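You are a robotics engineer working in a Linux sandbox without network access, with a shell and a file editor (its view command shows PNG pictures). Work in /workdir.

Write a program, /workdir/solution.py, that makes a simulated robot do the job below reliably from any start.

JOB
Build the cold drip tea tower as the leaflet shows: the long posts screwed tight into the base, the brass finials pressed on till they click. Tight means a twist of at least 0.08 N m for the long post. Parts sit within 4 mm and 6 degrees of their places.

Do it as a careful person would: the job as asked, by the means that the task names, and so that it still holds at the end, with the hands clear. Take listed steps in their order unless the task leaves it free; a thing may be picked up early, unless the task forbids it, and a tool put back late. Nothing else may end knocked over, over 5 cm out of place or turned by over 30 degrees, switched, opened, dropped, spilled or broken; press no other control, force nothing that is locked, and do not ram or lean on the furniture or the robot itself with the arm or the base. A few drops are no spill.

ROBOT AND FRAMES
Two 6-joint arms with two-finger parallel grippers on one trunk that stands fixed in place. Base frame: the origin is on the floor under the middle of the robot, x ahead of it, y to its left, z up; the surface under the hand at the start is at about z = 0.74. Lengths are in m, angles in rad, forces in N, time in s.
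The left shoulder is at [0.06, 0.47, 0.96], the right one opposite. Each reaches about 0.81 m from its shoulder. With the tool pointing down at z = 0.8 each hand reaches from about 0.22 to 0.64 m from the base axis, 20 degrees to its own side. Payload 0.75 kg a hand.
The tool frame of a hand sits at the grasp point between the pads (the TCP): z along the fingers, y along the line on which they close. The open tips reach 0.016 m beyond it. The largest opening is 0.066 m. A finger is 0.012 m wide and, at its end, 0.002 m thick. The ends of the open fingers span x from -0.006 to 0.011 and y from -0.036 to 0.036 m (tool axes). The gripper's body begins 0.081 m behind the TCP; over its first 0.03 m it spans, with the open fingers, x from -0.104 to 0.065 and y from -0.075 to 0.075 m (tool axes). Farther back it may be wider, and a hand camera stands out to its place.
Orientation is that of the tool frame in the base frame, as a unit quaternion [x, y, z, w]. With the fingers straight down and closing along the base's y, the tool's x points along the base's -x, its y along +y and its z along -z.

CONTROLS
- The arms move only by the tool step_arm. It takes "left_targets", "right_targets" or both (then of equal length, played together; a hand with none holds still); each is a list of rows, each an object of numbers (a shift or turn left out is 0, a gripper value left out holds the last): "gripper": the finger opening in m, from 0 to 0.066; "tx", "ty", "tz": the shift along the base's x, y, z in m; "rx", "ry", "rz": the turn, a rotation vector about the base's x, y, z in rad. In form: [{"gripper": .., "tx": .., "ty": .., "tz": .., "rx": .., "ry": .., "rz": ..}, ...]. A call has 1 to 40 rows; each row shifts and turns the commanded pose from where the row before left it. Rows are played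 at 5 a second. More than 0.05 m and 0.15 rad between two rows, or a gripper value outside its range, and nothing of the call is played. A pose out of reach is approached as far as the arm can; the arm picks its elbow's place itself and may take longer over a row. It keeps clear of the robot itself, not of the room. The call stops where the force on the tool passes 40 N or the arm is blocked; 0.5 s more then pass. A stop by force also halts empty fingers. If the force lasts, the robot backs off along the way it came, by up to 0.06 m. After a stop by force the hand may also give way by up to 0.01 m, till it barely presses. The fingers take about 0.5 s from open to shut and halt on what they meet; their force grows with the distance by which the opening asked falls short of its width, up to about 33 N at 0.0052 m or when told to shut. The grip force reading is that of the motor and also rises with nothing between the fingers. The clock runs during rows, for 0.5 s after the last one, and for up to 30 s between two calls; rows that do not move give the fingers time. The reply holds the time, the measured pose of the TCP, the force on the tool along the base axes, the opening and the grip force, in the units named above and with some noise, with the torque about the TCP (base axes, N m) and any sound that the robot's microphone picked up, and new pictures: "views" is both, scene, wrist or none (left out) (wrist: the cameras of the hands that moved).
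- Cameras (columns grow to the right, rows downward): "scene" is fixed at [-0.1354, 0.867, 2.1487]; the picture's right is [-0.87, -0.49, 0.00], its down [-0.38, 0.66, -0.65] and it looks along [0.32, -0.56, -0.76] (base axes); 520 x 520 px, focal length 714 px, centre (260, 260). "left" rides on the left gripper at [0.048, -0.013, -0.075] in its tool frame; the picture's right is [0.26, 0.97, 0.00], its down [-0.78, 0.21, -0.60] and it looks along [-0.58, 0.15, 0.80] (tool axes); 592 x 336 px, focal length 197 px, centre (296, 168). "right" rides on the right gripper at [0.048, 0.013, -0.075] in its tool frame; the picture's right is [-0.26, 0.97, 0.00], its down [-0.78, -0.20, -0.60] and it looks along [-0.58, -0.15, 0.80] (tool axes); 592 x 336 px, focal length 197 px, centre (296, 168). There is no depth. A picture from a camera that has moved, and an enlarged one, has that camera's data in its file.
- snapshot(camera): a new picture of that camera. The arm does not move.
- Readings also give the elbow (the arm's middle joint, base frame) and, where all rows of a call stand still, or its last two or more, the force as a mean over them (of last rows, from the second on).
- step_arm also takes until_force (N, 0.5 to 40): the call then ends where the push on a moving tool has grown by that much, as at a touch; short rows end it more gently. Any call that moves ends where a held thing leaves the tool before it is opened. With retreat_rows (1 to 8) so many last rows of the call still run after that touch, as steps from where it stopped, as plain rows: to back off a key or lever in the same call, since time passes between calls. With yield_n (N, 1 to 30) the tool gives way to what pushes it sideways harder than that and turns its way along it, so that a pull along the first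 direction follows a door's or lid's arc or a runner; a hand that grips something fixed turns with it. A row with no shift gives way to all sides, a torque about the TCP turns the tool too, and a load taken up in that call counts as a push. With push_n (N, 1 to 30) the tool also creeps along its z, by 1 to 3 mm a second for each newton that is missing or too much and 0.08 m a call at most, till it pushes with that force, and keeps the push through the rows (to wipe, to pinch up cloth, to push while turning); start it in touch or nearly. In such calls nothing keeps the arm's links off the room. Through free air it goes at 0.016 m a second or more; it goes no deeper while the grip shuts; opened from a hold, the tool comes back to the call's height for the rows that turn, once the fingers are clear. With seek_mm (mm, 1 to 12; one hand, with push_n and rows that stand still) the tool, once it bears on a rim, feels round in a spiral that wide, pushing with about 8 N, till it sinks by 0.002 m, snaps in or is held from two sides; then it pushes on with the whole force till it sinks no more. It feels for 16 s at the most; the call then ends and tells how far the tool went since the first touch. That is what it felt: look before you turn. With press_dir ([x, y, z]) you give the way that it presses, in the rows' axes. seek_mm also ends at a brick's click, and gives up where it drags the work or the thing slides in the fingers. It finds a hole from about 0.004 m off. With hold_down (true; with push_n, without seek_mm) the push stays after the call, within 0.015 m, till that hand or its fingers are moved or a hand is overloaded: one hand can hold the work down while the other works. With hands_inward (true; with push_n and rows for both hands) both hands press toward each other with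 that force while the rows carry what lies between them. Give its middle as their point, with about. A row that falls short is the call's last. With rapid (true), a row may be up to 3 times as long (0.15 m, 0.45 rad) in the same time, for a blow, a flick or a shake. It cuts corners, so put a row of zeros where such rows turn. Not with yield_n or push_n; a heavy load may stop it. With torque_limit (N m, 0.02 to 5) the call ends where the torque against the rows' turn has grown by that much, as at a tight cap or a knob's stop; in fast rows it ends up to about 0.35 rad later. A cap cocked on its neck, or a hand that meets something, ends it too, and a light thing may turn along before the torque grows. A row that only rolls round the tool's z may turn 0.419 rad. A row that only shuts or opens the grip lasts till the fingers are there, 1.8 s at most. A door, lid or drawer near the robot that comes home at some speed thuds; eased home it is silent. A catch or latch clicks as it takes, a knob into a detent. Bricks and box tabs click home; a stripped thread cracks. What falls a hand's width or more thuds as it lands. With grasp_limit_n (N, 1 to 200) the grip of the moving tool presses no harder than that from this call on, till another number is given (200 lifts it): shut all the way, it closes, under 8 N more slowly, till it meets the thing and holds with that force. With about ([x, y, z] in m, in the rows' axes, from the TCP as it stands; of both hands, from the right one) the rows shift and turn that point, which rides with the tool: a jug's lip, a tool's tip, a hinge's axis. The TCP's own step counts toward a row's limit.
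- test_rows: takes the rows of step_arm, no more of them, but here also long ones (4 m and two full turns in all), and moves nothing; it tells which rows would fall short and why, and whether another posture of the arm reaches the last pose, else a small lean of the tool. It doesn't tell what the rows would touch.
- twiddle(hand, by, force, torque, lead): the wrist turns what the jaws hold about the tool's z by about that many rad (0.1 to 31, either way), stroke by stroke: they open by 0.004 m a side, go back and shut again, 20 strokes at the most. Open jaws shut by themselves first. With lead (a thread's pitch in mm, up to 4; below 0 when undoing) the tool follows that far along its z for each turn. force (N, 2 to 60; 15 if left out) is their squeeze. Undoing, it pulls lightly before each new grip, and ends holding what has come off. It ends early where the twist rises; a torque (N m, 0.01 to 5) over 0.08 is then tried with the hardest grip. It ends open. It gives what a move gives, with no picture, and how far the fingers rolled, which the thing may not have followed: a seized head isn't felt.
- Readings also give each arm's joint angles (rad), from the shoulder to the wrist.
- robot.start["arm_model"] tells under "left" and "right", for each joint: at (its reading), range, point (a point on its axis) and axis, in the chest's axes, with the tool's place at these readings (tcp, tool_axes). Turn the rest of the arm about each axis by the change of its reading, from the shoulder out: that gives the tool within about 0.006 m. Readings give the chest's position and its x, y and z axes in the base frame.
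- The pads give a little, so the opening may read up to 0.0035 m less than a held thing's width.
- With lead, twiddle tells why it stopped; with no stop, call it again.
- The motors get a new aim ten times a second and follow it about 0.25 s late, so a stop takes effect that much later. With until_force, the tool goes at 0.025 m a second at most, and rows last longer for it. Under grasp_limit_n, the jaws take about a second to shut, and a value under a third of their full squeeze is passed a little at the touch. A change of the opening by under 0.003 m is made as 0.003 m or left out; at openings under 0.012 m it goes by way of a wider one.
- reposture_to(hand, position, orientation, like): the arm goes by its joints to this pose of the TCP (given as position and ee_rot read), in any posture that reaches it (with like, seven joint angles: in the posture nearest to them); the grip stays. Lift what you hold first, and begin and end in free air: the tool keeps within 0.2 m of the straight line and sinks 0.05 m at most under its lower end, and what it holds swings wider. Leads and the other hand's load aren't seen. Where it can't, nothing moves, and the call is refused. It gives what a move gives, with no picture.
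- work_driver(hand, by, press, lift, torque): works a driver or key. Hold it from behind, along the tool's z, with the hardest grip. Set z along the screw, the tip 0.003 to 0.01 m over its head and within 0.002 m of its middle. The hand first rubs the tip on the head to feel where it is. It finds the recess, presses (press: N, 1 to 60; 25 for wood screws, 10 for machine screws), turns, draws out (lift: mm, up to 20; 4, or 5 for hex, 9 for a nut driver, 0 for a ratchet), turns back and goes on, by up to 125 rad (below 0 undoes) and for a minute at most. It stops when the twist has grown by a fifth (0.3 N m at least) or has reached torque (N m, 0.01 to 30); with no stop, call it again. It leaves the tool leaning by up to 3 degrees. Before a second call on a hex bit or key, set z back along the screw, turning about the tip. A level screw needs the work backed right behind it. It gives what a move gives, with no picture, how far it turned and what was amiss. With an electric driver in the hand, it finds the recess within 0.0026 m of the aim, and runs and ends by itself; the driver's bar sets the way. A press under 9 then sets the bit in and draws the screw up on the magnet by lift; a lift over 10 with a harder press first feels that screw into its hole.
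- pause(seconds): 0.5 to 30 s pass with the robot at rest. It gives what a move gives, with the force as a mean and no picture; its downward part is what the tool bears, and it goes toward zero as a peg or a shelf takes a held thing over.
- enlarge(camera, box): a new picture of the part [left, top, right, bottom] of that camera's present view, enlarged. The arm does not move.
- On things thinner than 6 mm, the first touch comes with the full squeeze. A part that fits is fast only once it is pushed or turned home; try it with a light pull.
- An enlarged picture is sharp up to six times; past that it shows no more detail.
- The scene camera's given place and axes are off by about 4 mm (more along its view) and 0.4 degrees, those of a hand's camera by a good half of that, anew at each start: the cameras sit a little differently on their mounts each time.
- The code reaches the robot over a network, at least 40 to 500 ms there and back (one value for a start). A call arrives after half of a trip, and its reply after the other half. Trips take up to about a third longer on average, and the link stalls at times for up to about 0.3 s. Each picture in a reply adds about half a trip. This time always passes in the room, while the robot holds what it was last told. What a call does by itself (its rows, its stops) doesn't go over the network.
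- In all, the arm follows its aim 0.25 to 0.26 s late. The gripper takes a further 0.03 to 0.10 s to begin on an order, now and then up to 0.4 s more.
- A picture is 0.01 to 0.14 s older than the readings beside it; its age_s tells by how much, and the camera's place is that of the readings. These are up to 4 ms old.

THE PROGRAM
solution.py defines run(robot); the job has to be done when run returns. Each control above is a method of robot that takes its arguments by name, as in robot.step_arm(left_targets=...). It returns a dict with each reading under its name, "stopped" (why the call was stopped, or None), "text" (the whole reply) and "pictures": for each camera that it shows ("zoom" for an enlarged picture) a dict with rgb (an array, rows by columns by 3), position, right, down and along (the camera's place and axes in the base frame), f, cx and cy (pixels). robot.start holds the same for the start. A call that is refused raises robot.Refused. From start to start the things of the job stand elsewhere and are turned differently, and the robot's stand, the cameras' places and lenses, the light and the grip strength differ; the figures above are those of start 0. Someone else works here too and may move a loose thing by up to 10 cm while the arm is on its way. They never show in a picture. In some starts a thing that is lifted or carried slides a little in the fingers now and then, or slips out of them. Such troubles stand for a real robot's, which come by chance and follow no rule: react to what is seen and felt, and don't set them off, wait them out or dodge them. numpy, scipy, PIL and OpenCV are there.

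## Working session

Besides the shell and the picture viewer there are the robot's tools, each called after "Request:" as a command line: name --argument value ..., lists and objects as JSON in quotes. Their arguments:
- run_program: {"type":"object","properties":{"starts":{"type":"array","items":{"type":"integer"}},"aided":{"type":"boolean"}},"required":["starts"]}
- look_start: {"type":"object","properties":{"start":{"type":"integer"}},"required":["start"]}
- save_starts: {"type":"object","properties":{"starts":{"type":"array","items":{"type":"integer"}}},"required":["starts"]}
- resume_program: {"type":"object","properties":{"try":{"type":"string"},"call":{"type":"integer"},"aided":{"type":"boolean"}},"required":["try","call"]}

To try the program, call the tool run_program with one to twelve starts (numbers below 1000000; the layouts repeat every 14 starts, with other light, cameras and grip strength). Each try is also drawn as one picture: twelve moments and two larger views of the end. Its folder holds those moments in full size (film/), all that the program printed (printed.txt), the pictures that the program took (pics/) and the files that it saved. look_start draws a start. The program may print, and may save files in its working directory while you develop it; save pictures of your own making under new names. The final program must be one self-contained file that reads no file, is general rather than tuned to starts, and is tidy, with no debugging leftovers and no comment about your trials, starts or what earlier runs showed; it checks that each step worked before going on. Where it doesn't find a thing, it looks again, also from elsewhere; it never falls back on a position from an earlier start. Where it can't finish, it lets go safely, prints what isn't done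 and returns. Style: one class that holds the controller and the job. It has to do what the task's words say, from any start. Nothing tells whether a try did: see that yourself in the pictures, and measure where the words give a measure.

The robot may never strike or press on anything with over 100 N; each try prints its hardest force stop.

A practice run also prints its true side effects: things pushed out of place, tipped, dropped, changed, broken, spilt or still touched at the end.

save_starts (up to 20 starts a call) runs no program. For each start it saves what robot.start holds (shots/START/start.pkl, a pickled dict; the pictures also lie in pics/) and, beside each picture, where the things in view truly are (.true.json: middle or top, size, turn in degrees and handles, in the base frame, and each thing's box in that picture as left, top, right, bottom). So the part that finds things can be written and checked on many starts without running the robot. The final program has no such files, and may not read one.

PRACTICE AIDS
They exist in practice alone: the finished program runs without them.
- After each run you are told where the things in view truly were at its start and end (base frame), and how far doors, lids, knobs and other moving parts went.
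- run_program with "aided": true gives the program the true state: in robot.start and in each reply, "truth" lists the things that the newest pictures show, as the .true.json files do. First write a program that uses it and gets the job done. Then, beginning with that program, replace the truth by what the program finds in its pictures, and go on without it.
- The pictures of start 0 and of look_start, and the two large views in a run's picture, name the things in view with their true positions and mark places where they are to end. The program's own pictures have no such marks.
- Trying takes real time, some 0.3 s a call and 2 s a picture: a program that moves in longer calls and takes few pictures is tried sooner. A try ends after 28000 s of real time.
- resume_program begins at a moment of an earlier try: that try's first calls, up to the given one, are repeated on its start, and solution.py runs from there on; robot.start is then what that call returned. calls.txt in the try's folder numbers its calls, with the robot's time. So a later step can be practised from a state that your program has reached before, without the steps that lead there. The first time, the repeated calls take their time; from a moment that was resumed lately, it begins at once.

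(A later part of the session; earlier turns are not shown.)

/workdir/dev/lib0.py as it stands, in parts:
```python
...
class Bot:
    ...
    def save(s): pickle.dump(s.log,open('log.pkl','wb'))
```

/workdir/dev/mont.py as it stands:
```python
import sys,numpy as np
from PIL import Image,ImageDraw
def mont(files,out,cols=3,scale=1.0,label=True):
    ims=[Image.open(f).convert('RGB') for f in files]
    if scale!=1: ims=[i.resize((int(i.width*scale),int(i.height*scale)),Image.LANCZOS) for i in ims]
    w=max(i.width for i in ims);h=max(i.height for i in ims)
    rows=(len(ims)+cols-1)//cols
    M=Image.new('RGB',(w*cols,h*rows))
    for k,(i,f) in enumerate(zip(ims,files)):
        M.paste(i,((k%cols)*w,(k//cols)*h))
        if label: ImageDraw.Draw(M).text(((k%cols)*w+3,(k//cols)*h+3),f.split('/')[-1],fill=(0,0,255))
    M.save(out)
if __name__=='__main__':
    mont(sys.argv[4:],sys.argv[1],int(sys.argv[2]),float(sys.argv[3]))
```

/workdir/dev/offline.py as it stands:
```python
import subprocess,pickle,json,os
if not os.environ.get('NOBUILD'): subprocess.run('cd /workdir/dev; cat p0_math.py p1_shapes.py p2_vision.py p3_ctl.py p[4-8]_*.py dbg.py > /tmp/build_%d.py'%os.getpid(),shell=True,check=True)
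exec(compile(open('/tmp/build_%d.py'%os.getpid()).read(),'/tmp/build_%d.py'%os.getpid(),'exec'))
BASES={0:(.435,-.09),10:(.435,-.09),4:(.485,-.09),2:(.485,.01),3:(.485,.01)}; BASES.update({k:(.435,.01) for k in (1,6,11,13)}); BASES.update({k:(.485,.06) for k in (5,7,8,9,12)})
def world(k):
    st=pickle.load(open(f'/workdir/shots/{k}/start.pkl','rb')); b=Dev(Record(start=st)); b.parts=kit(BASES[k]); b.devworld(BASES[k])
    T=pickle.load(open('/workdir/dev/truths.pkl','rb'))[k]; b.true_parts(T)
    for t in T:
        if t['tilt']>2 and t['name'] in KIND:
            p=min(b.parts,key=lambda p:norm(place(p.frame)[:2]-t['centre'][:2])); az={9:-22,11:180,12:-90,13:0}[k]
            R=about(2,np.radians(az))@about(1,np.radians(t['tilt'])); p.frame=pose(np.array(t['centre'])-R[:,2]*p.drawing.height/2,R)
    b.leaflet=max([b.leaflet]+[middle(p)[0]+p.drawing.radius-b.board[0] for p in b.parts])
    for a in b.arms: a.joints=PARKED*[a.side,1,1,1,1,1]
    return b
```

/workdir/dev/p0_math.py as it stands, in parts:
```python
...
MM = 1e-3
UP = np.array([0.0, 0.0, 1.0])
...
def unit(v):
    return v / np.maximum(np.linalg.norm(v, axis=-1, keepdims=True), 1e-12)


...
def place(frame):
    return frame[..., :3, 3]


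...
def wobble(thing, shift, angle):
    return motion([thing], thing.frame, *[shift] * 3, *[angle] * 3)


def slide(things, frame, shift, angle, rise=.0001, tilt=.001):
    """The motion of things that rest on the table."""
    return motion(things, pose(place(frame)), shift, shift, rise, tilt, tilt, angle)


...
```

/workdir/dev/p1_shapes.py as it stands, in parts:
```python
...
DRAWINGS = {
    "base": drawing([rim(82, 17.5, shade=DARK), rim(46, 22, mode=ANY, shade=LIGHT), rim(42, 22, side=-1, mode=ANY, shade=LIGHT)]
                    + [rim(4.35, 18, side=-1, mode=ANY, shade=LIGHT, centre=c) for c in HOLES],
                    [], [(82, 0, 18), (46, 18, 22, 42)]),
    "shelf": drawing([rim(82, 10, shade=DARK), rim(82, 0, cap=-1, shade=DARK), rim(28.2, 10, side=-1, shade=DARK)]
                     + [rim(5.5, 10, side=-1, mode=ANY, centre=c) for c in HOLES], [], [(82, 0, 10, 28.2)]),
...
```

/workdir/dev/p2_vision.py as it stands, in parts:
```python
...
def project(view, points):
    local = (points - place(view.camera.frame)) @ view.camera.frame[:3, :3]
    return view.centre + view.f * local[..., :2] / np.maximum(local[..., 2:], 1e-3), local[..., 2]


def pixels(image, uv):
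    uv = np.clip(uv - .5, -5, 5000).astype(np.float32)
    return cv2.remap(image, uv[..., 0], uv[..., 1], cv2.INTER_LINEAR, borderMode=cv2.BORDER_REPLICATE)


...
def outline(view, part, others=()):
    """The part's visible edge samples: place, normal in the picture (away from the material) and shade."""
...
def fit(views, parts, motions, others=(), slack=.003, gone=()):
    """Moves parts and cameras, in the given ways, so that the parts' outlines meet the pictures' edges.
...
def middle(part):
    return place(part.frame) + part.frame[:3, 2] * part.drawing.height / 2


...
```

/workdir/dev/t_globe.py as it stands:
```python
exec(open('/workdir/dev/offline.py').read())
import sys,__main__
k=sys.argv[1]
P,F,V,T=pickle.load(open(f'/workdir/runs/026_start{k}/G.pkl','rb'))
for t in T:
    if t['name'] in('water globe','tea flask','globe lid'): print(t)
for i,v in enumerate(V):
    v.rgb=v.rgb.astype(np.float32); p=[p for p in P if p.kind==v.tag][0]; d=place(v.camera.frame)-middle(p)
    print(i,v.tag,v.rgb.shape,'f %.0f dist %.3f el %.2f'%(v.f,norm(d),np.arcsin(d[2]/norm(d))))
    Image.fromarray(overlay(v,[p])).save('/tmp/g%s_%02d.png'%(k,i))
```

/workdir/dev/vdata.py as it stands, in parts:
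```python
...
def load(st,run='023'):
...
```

View /tmp/m.png

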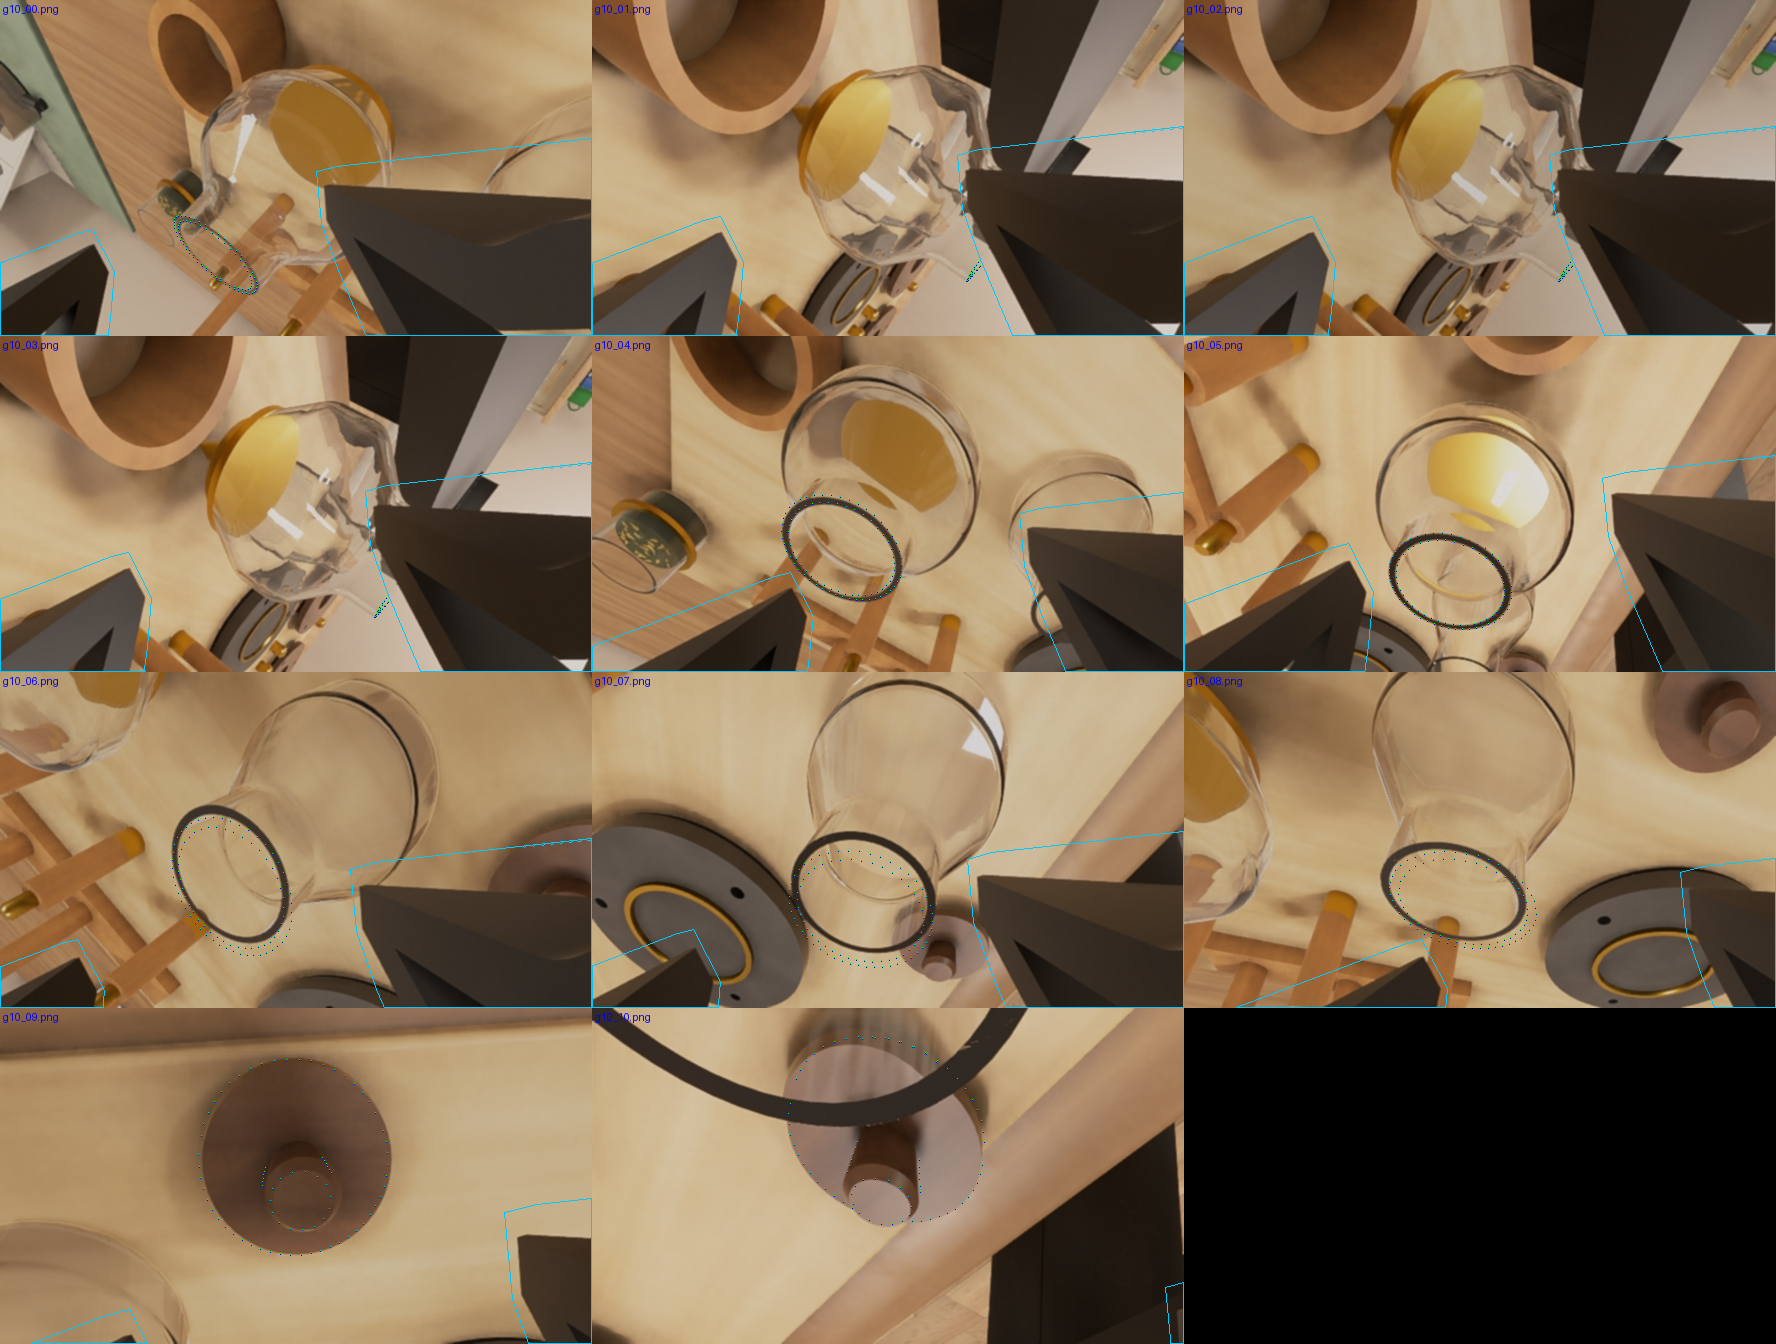

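```bash
cd /workdir; python3 dev/t_globe.py 5; python3 dev/t_globe.py 13;  python3 dev/mont.py /tmp/m2.png 3 1 /tmp/g5_*.png; python3 dev/mont.py /tmp/m3.png 3 1 /tmp/g13_*.png
```

```text
{'name': 'tea flask', 'centre': [0.33, 0.047, 0.795], 'size': [0.08, 0.08, 0.09], 'yaw': -110.0, 'tilt': 0, 'foot_top_z': [0.75, 0.84]}
{'name': 'water globe', 'centre': [0.379, -0.169, 0.813], 'size': [0.092, 0.09, 0.126], 'yaw': -97.0, 'tilt': 0, 'foot_top_z': [0.75, 0.876]}
{'name': 'globe lid', 'centre': [0.35, -0.067, 0.765], 'size': [0.052, 0.052, 0.031], 'yaw': -142.0, 'tilt': 0, 'foot_top_z': [0.75, 0.781]}
0 globe (336, 592, 3) f 353 dist 0.180 el 0.69
1 globe (336, 592, 3) f 327 dist 0.174 el 0.29
2 globe (336, 592, 3) f 327 dist 0.174 el 0.29
3 globe (336, 592, 3) f 327 dist 0.174 el 0.29
4 globe (336, 592, 3) f 352 dist 0.180 el 0.50
5 globe (336, 592, 3) f 372 dist 0.197 el 1.04
6 flask (336, 592, 3) f 427 dist 0.173 el 0.78
7 flask (336, 592, 3) f 436 dist 0.174 el 0.50
8 flask (336, 592, 3) f 381 dist 0.170 el 0.73
9 lid (336, 592, 3) f 635 dist 0.176 el 0.90
10 lid (336, 592, 3) f 642 dist 0.190 el 1.03
{'name': 'tea flask', 'centre': [0.29, -0.184, 0.795], 'size': [0.08, 0.08, 0.09], 'yaw': 18.0, 'tilt': 0, 'foot_top_z': [0.75, 0.84]}
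{'name': 'water globe', 'centre': [0.448, -0.391, 0.813], 'size': [0.092, 0.09, 0.126], 'yaw': -139.0, 'tilt': 0, 'foot_top_z': [0.75, 0.876]}
{'name': 'globe lid', 'centre': [0.497, 0.181, 0.765], 'size': [0.052, 0.052, 0.031], 'yaw': -90.0, 'tilt': 0, 'foot_top_z': [0.75, 0.781]}
0 globe (336, 592, 3) f 370 dist 0.189 el 0.32
1 globe (336, 592, 3) f 370 dist 0.189 el 0.32
2 globe (336, 592, 3) f 370 dist 0.189 el 0.32
3 globe (336, 592, 3) f 342 dist 0.186 el 0.46
4 globe (336, 592, 3) f 379 dist 0.203 el 0.57
5 globe (336, 592, 3) f 362 dist 0.194 el 1.04
6 flask (336, 592, 3) f 460 dist 0.190 el 0.95
7 flask (336, 592, 3) f 424 dist 0.170 el 0.34
8 flask (336, 592, 3) f 447 dist 0.182 el 1.01
9 lid (336, 592, 3) f 567 dist 0.180 el 0.36
10 lid (336, 592, 3) f 509 dist 0.161 el 0.70
```

View /tmp/m2.png

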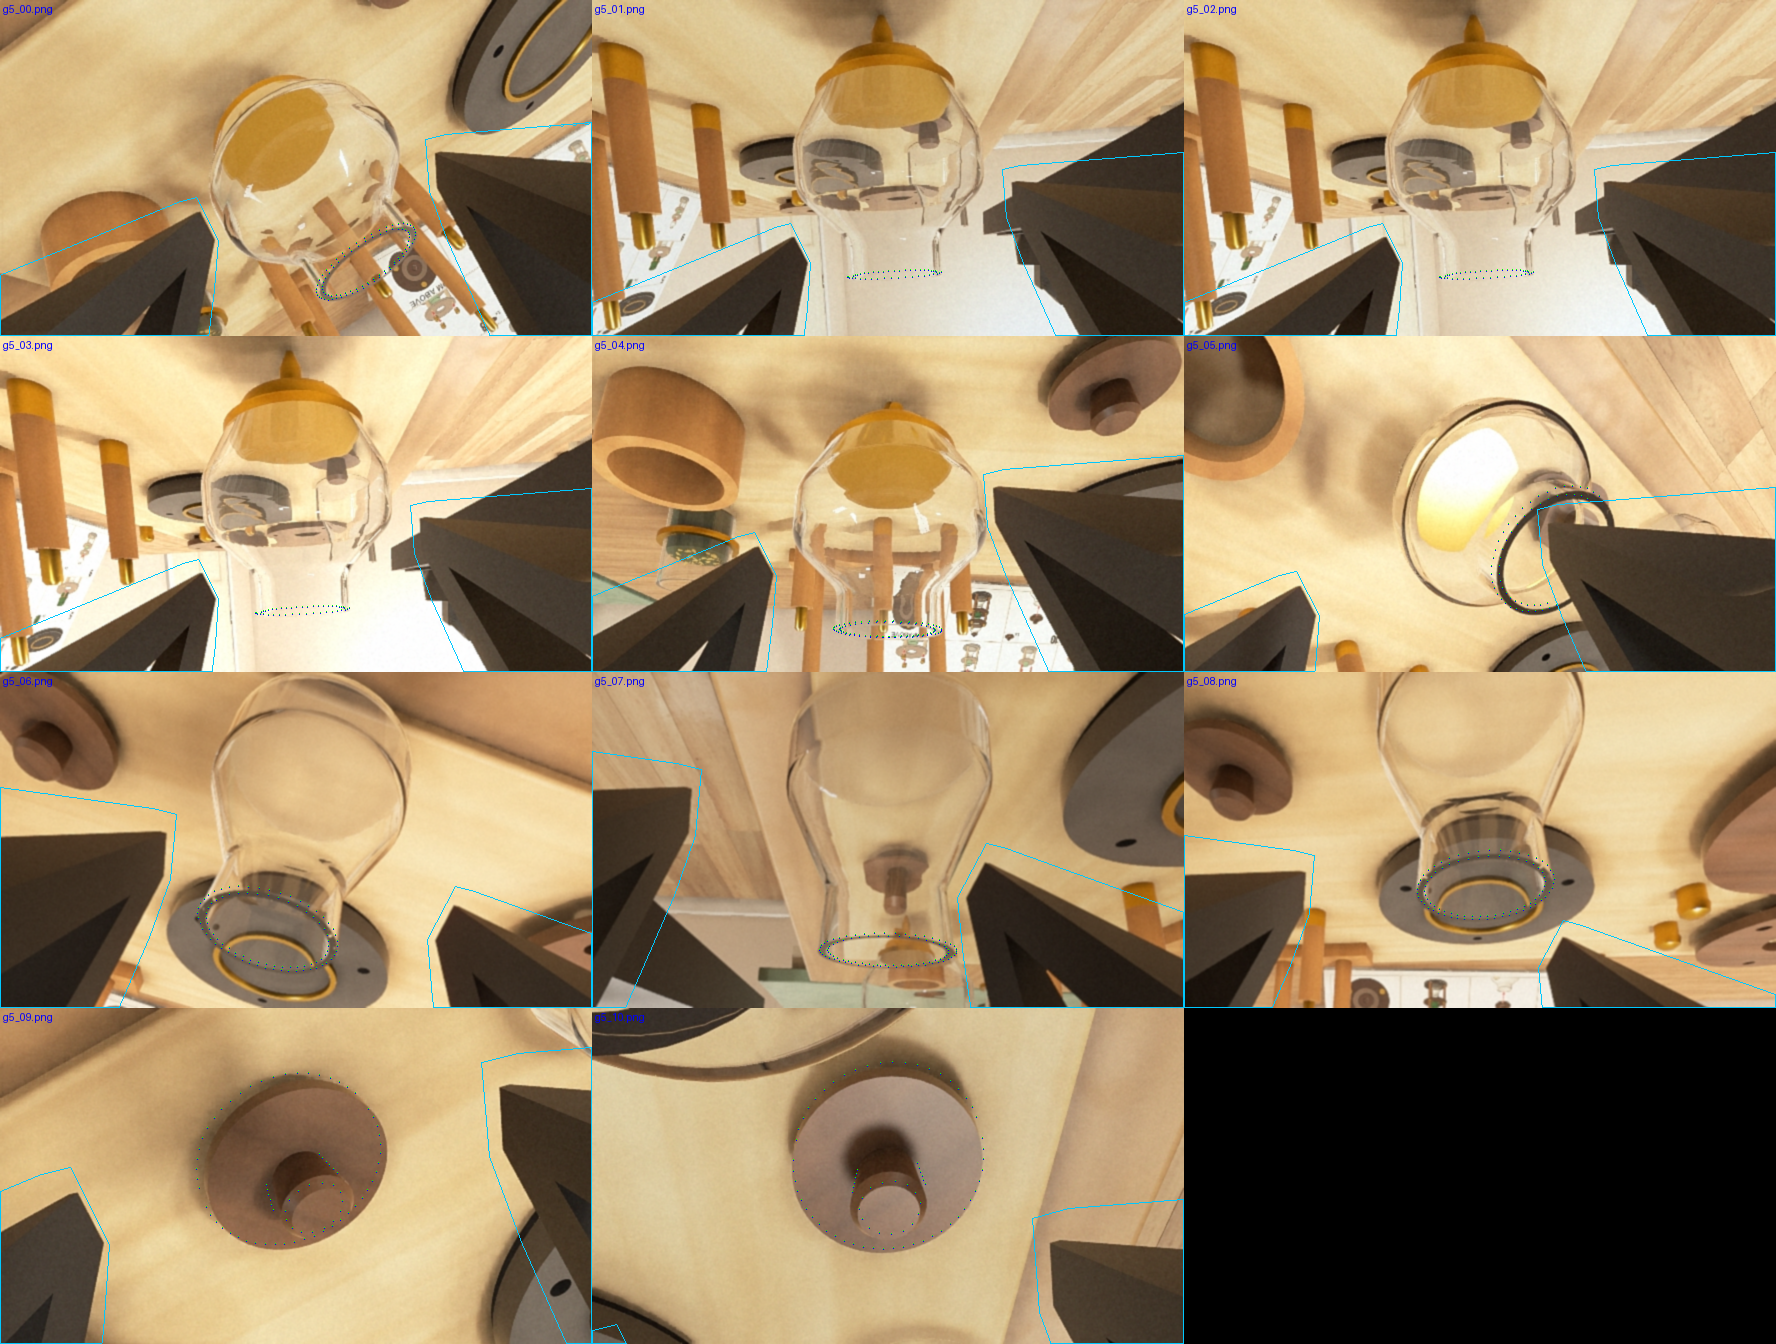

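View /tmp/m3.png

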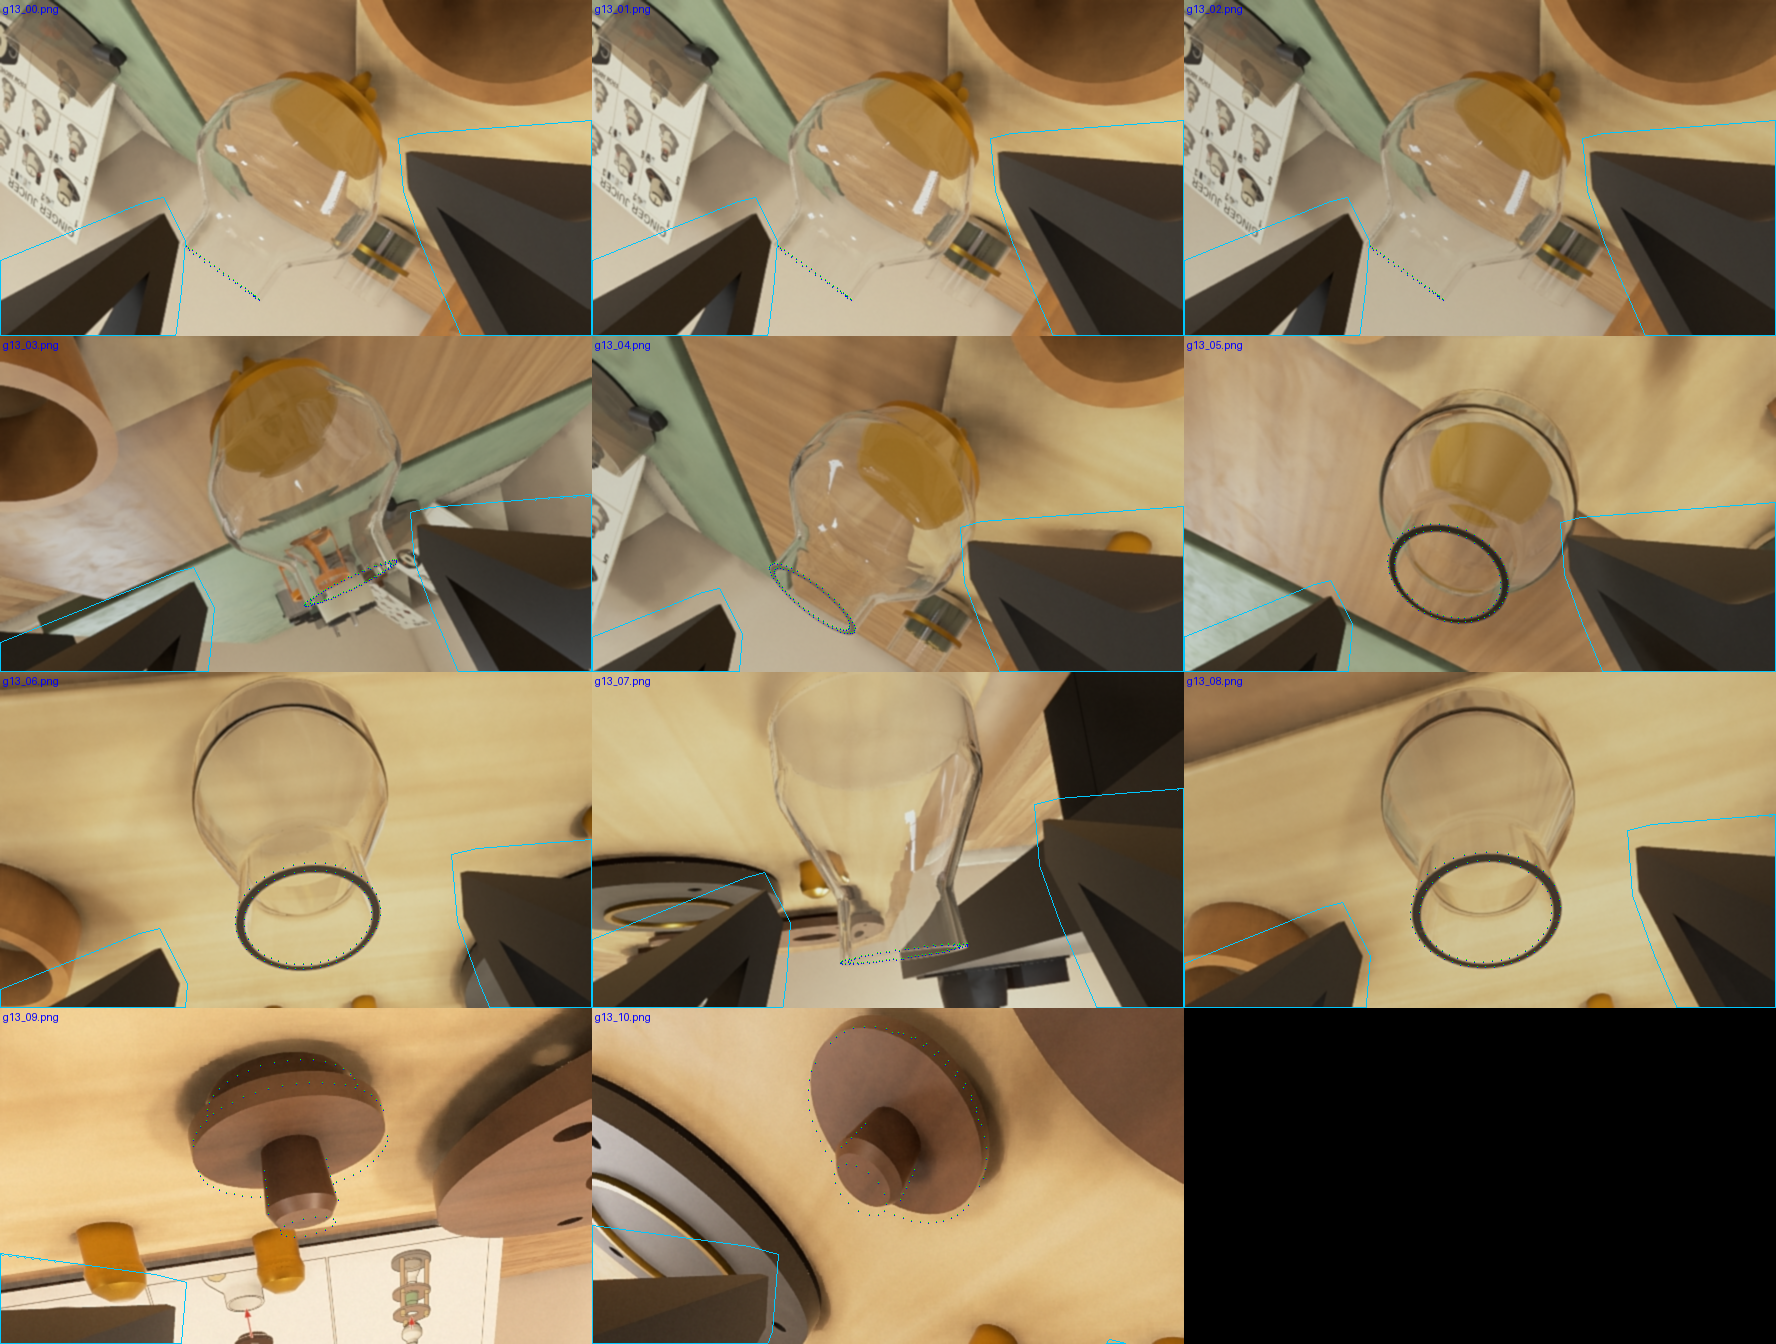

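```bash
cd /workdir; cat > dev/t_prof.py <<'E'
exec(open('/workdir/dev/offline.py').read())
import sys
from PIL import ImageDraw
def rect(v,p,W=55,z0=-6,z1=132,S=7):
    d=place(v.camera.frame)-place(p.frame); s=unit(np.cross(UP,d))
    u,z=np.meshgrid(np.arange(-W,W,1/S),np.arange(z1,z0,-1/S))
    P=place(p.frame)+MM*(u[...,None]*s+z[...,None]*UP)
    im=pixels(v.rgb,project(v,P)[0]); im=(im-im.mean())*1.5+128
    I=Image.fromarray(im.clip(0,255).astype(np.uint8)); D=ImageDraw.Draw(I)
    for zz in range(0,z1,10):
        D.text((2,(z1-zz)*S-5),str(zz),fill=(0,0,255))
        for uu in range(-50,51,10): D.ellipse([(uu+W)*S-1,(z1-zz)*S-1,(uu+W)*S+1,(z1-zz)*S+1],fill=(0,0,255))
    for r,zz in project_pts(v,p,s): D.point(((r+W)*S,(z1-zz)*S),fill=(255,0,0)); D.point(((r+W)*S+1,(z1-zz)*S),fill=(255,0,0))
    return I
def project_pts(v,p,s):
    e=outline(v,p); eye=place(v.camera.frame); n=np.cross(s,UP); o=place(p.frame)
    t=((o-eye)@n)/((e.points-eye)@n); Q=eye+t[:,None]*(e.points-eye)-o
    return np.c_[Q@s,Q[:,2]]/MM
if __name__=='__main__':
  out=[]
  for a in sys.argv[1:]:
    k,i=a.split(':'); P,F,V,T=pickle.load(open(f'/workdir/runs/026_start{k}/G.pkl','rb'))
    for v in V: v.rgb=v.rgb.astype(np.float32)
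    v=V[int(i)]; p=[p for p in P if p.kind==v.tag][0]; p.drawing=DRAWINGS[p.kind]
    vs=[w for w in V if w.tag==v.tag]
    fit(vs,[p],[slide([p],p.frame,.005,0,.003,0)]+[wobble(w.camera,.0005,.002) for w in vs],slack=.008); print(a,middle(p)*1e3,p.seen,p.match)
    out.append(np.array(rect(v,p)))
  Image.fromarray(np.hstack(out)).save('/tmp/m.png')
E
python3 dev/t_prof.py 5:1 13:0
```

```text
5:1 [ 379.4 -168.   813.8] 369 0.5718157181571816
13:0 [ 439.6 -393.7  813. ] 378 0.6402116402116402
```

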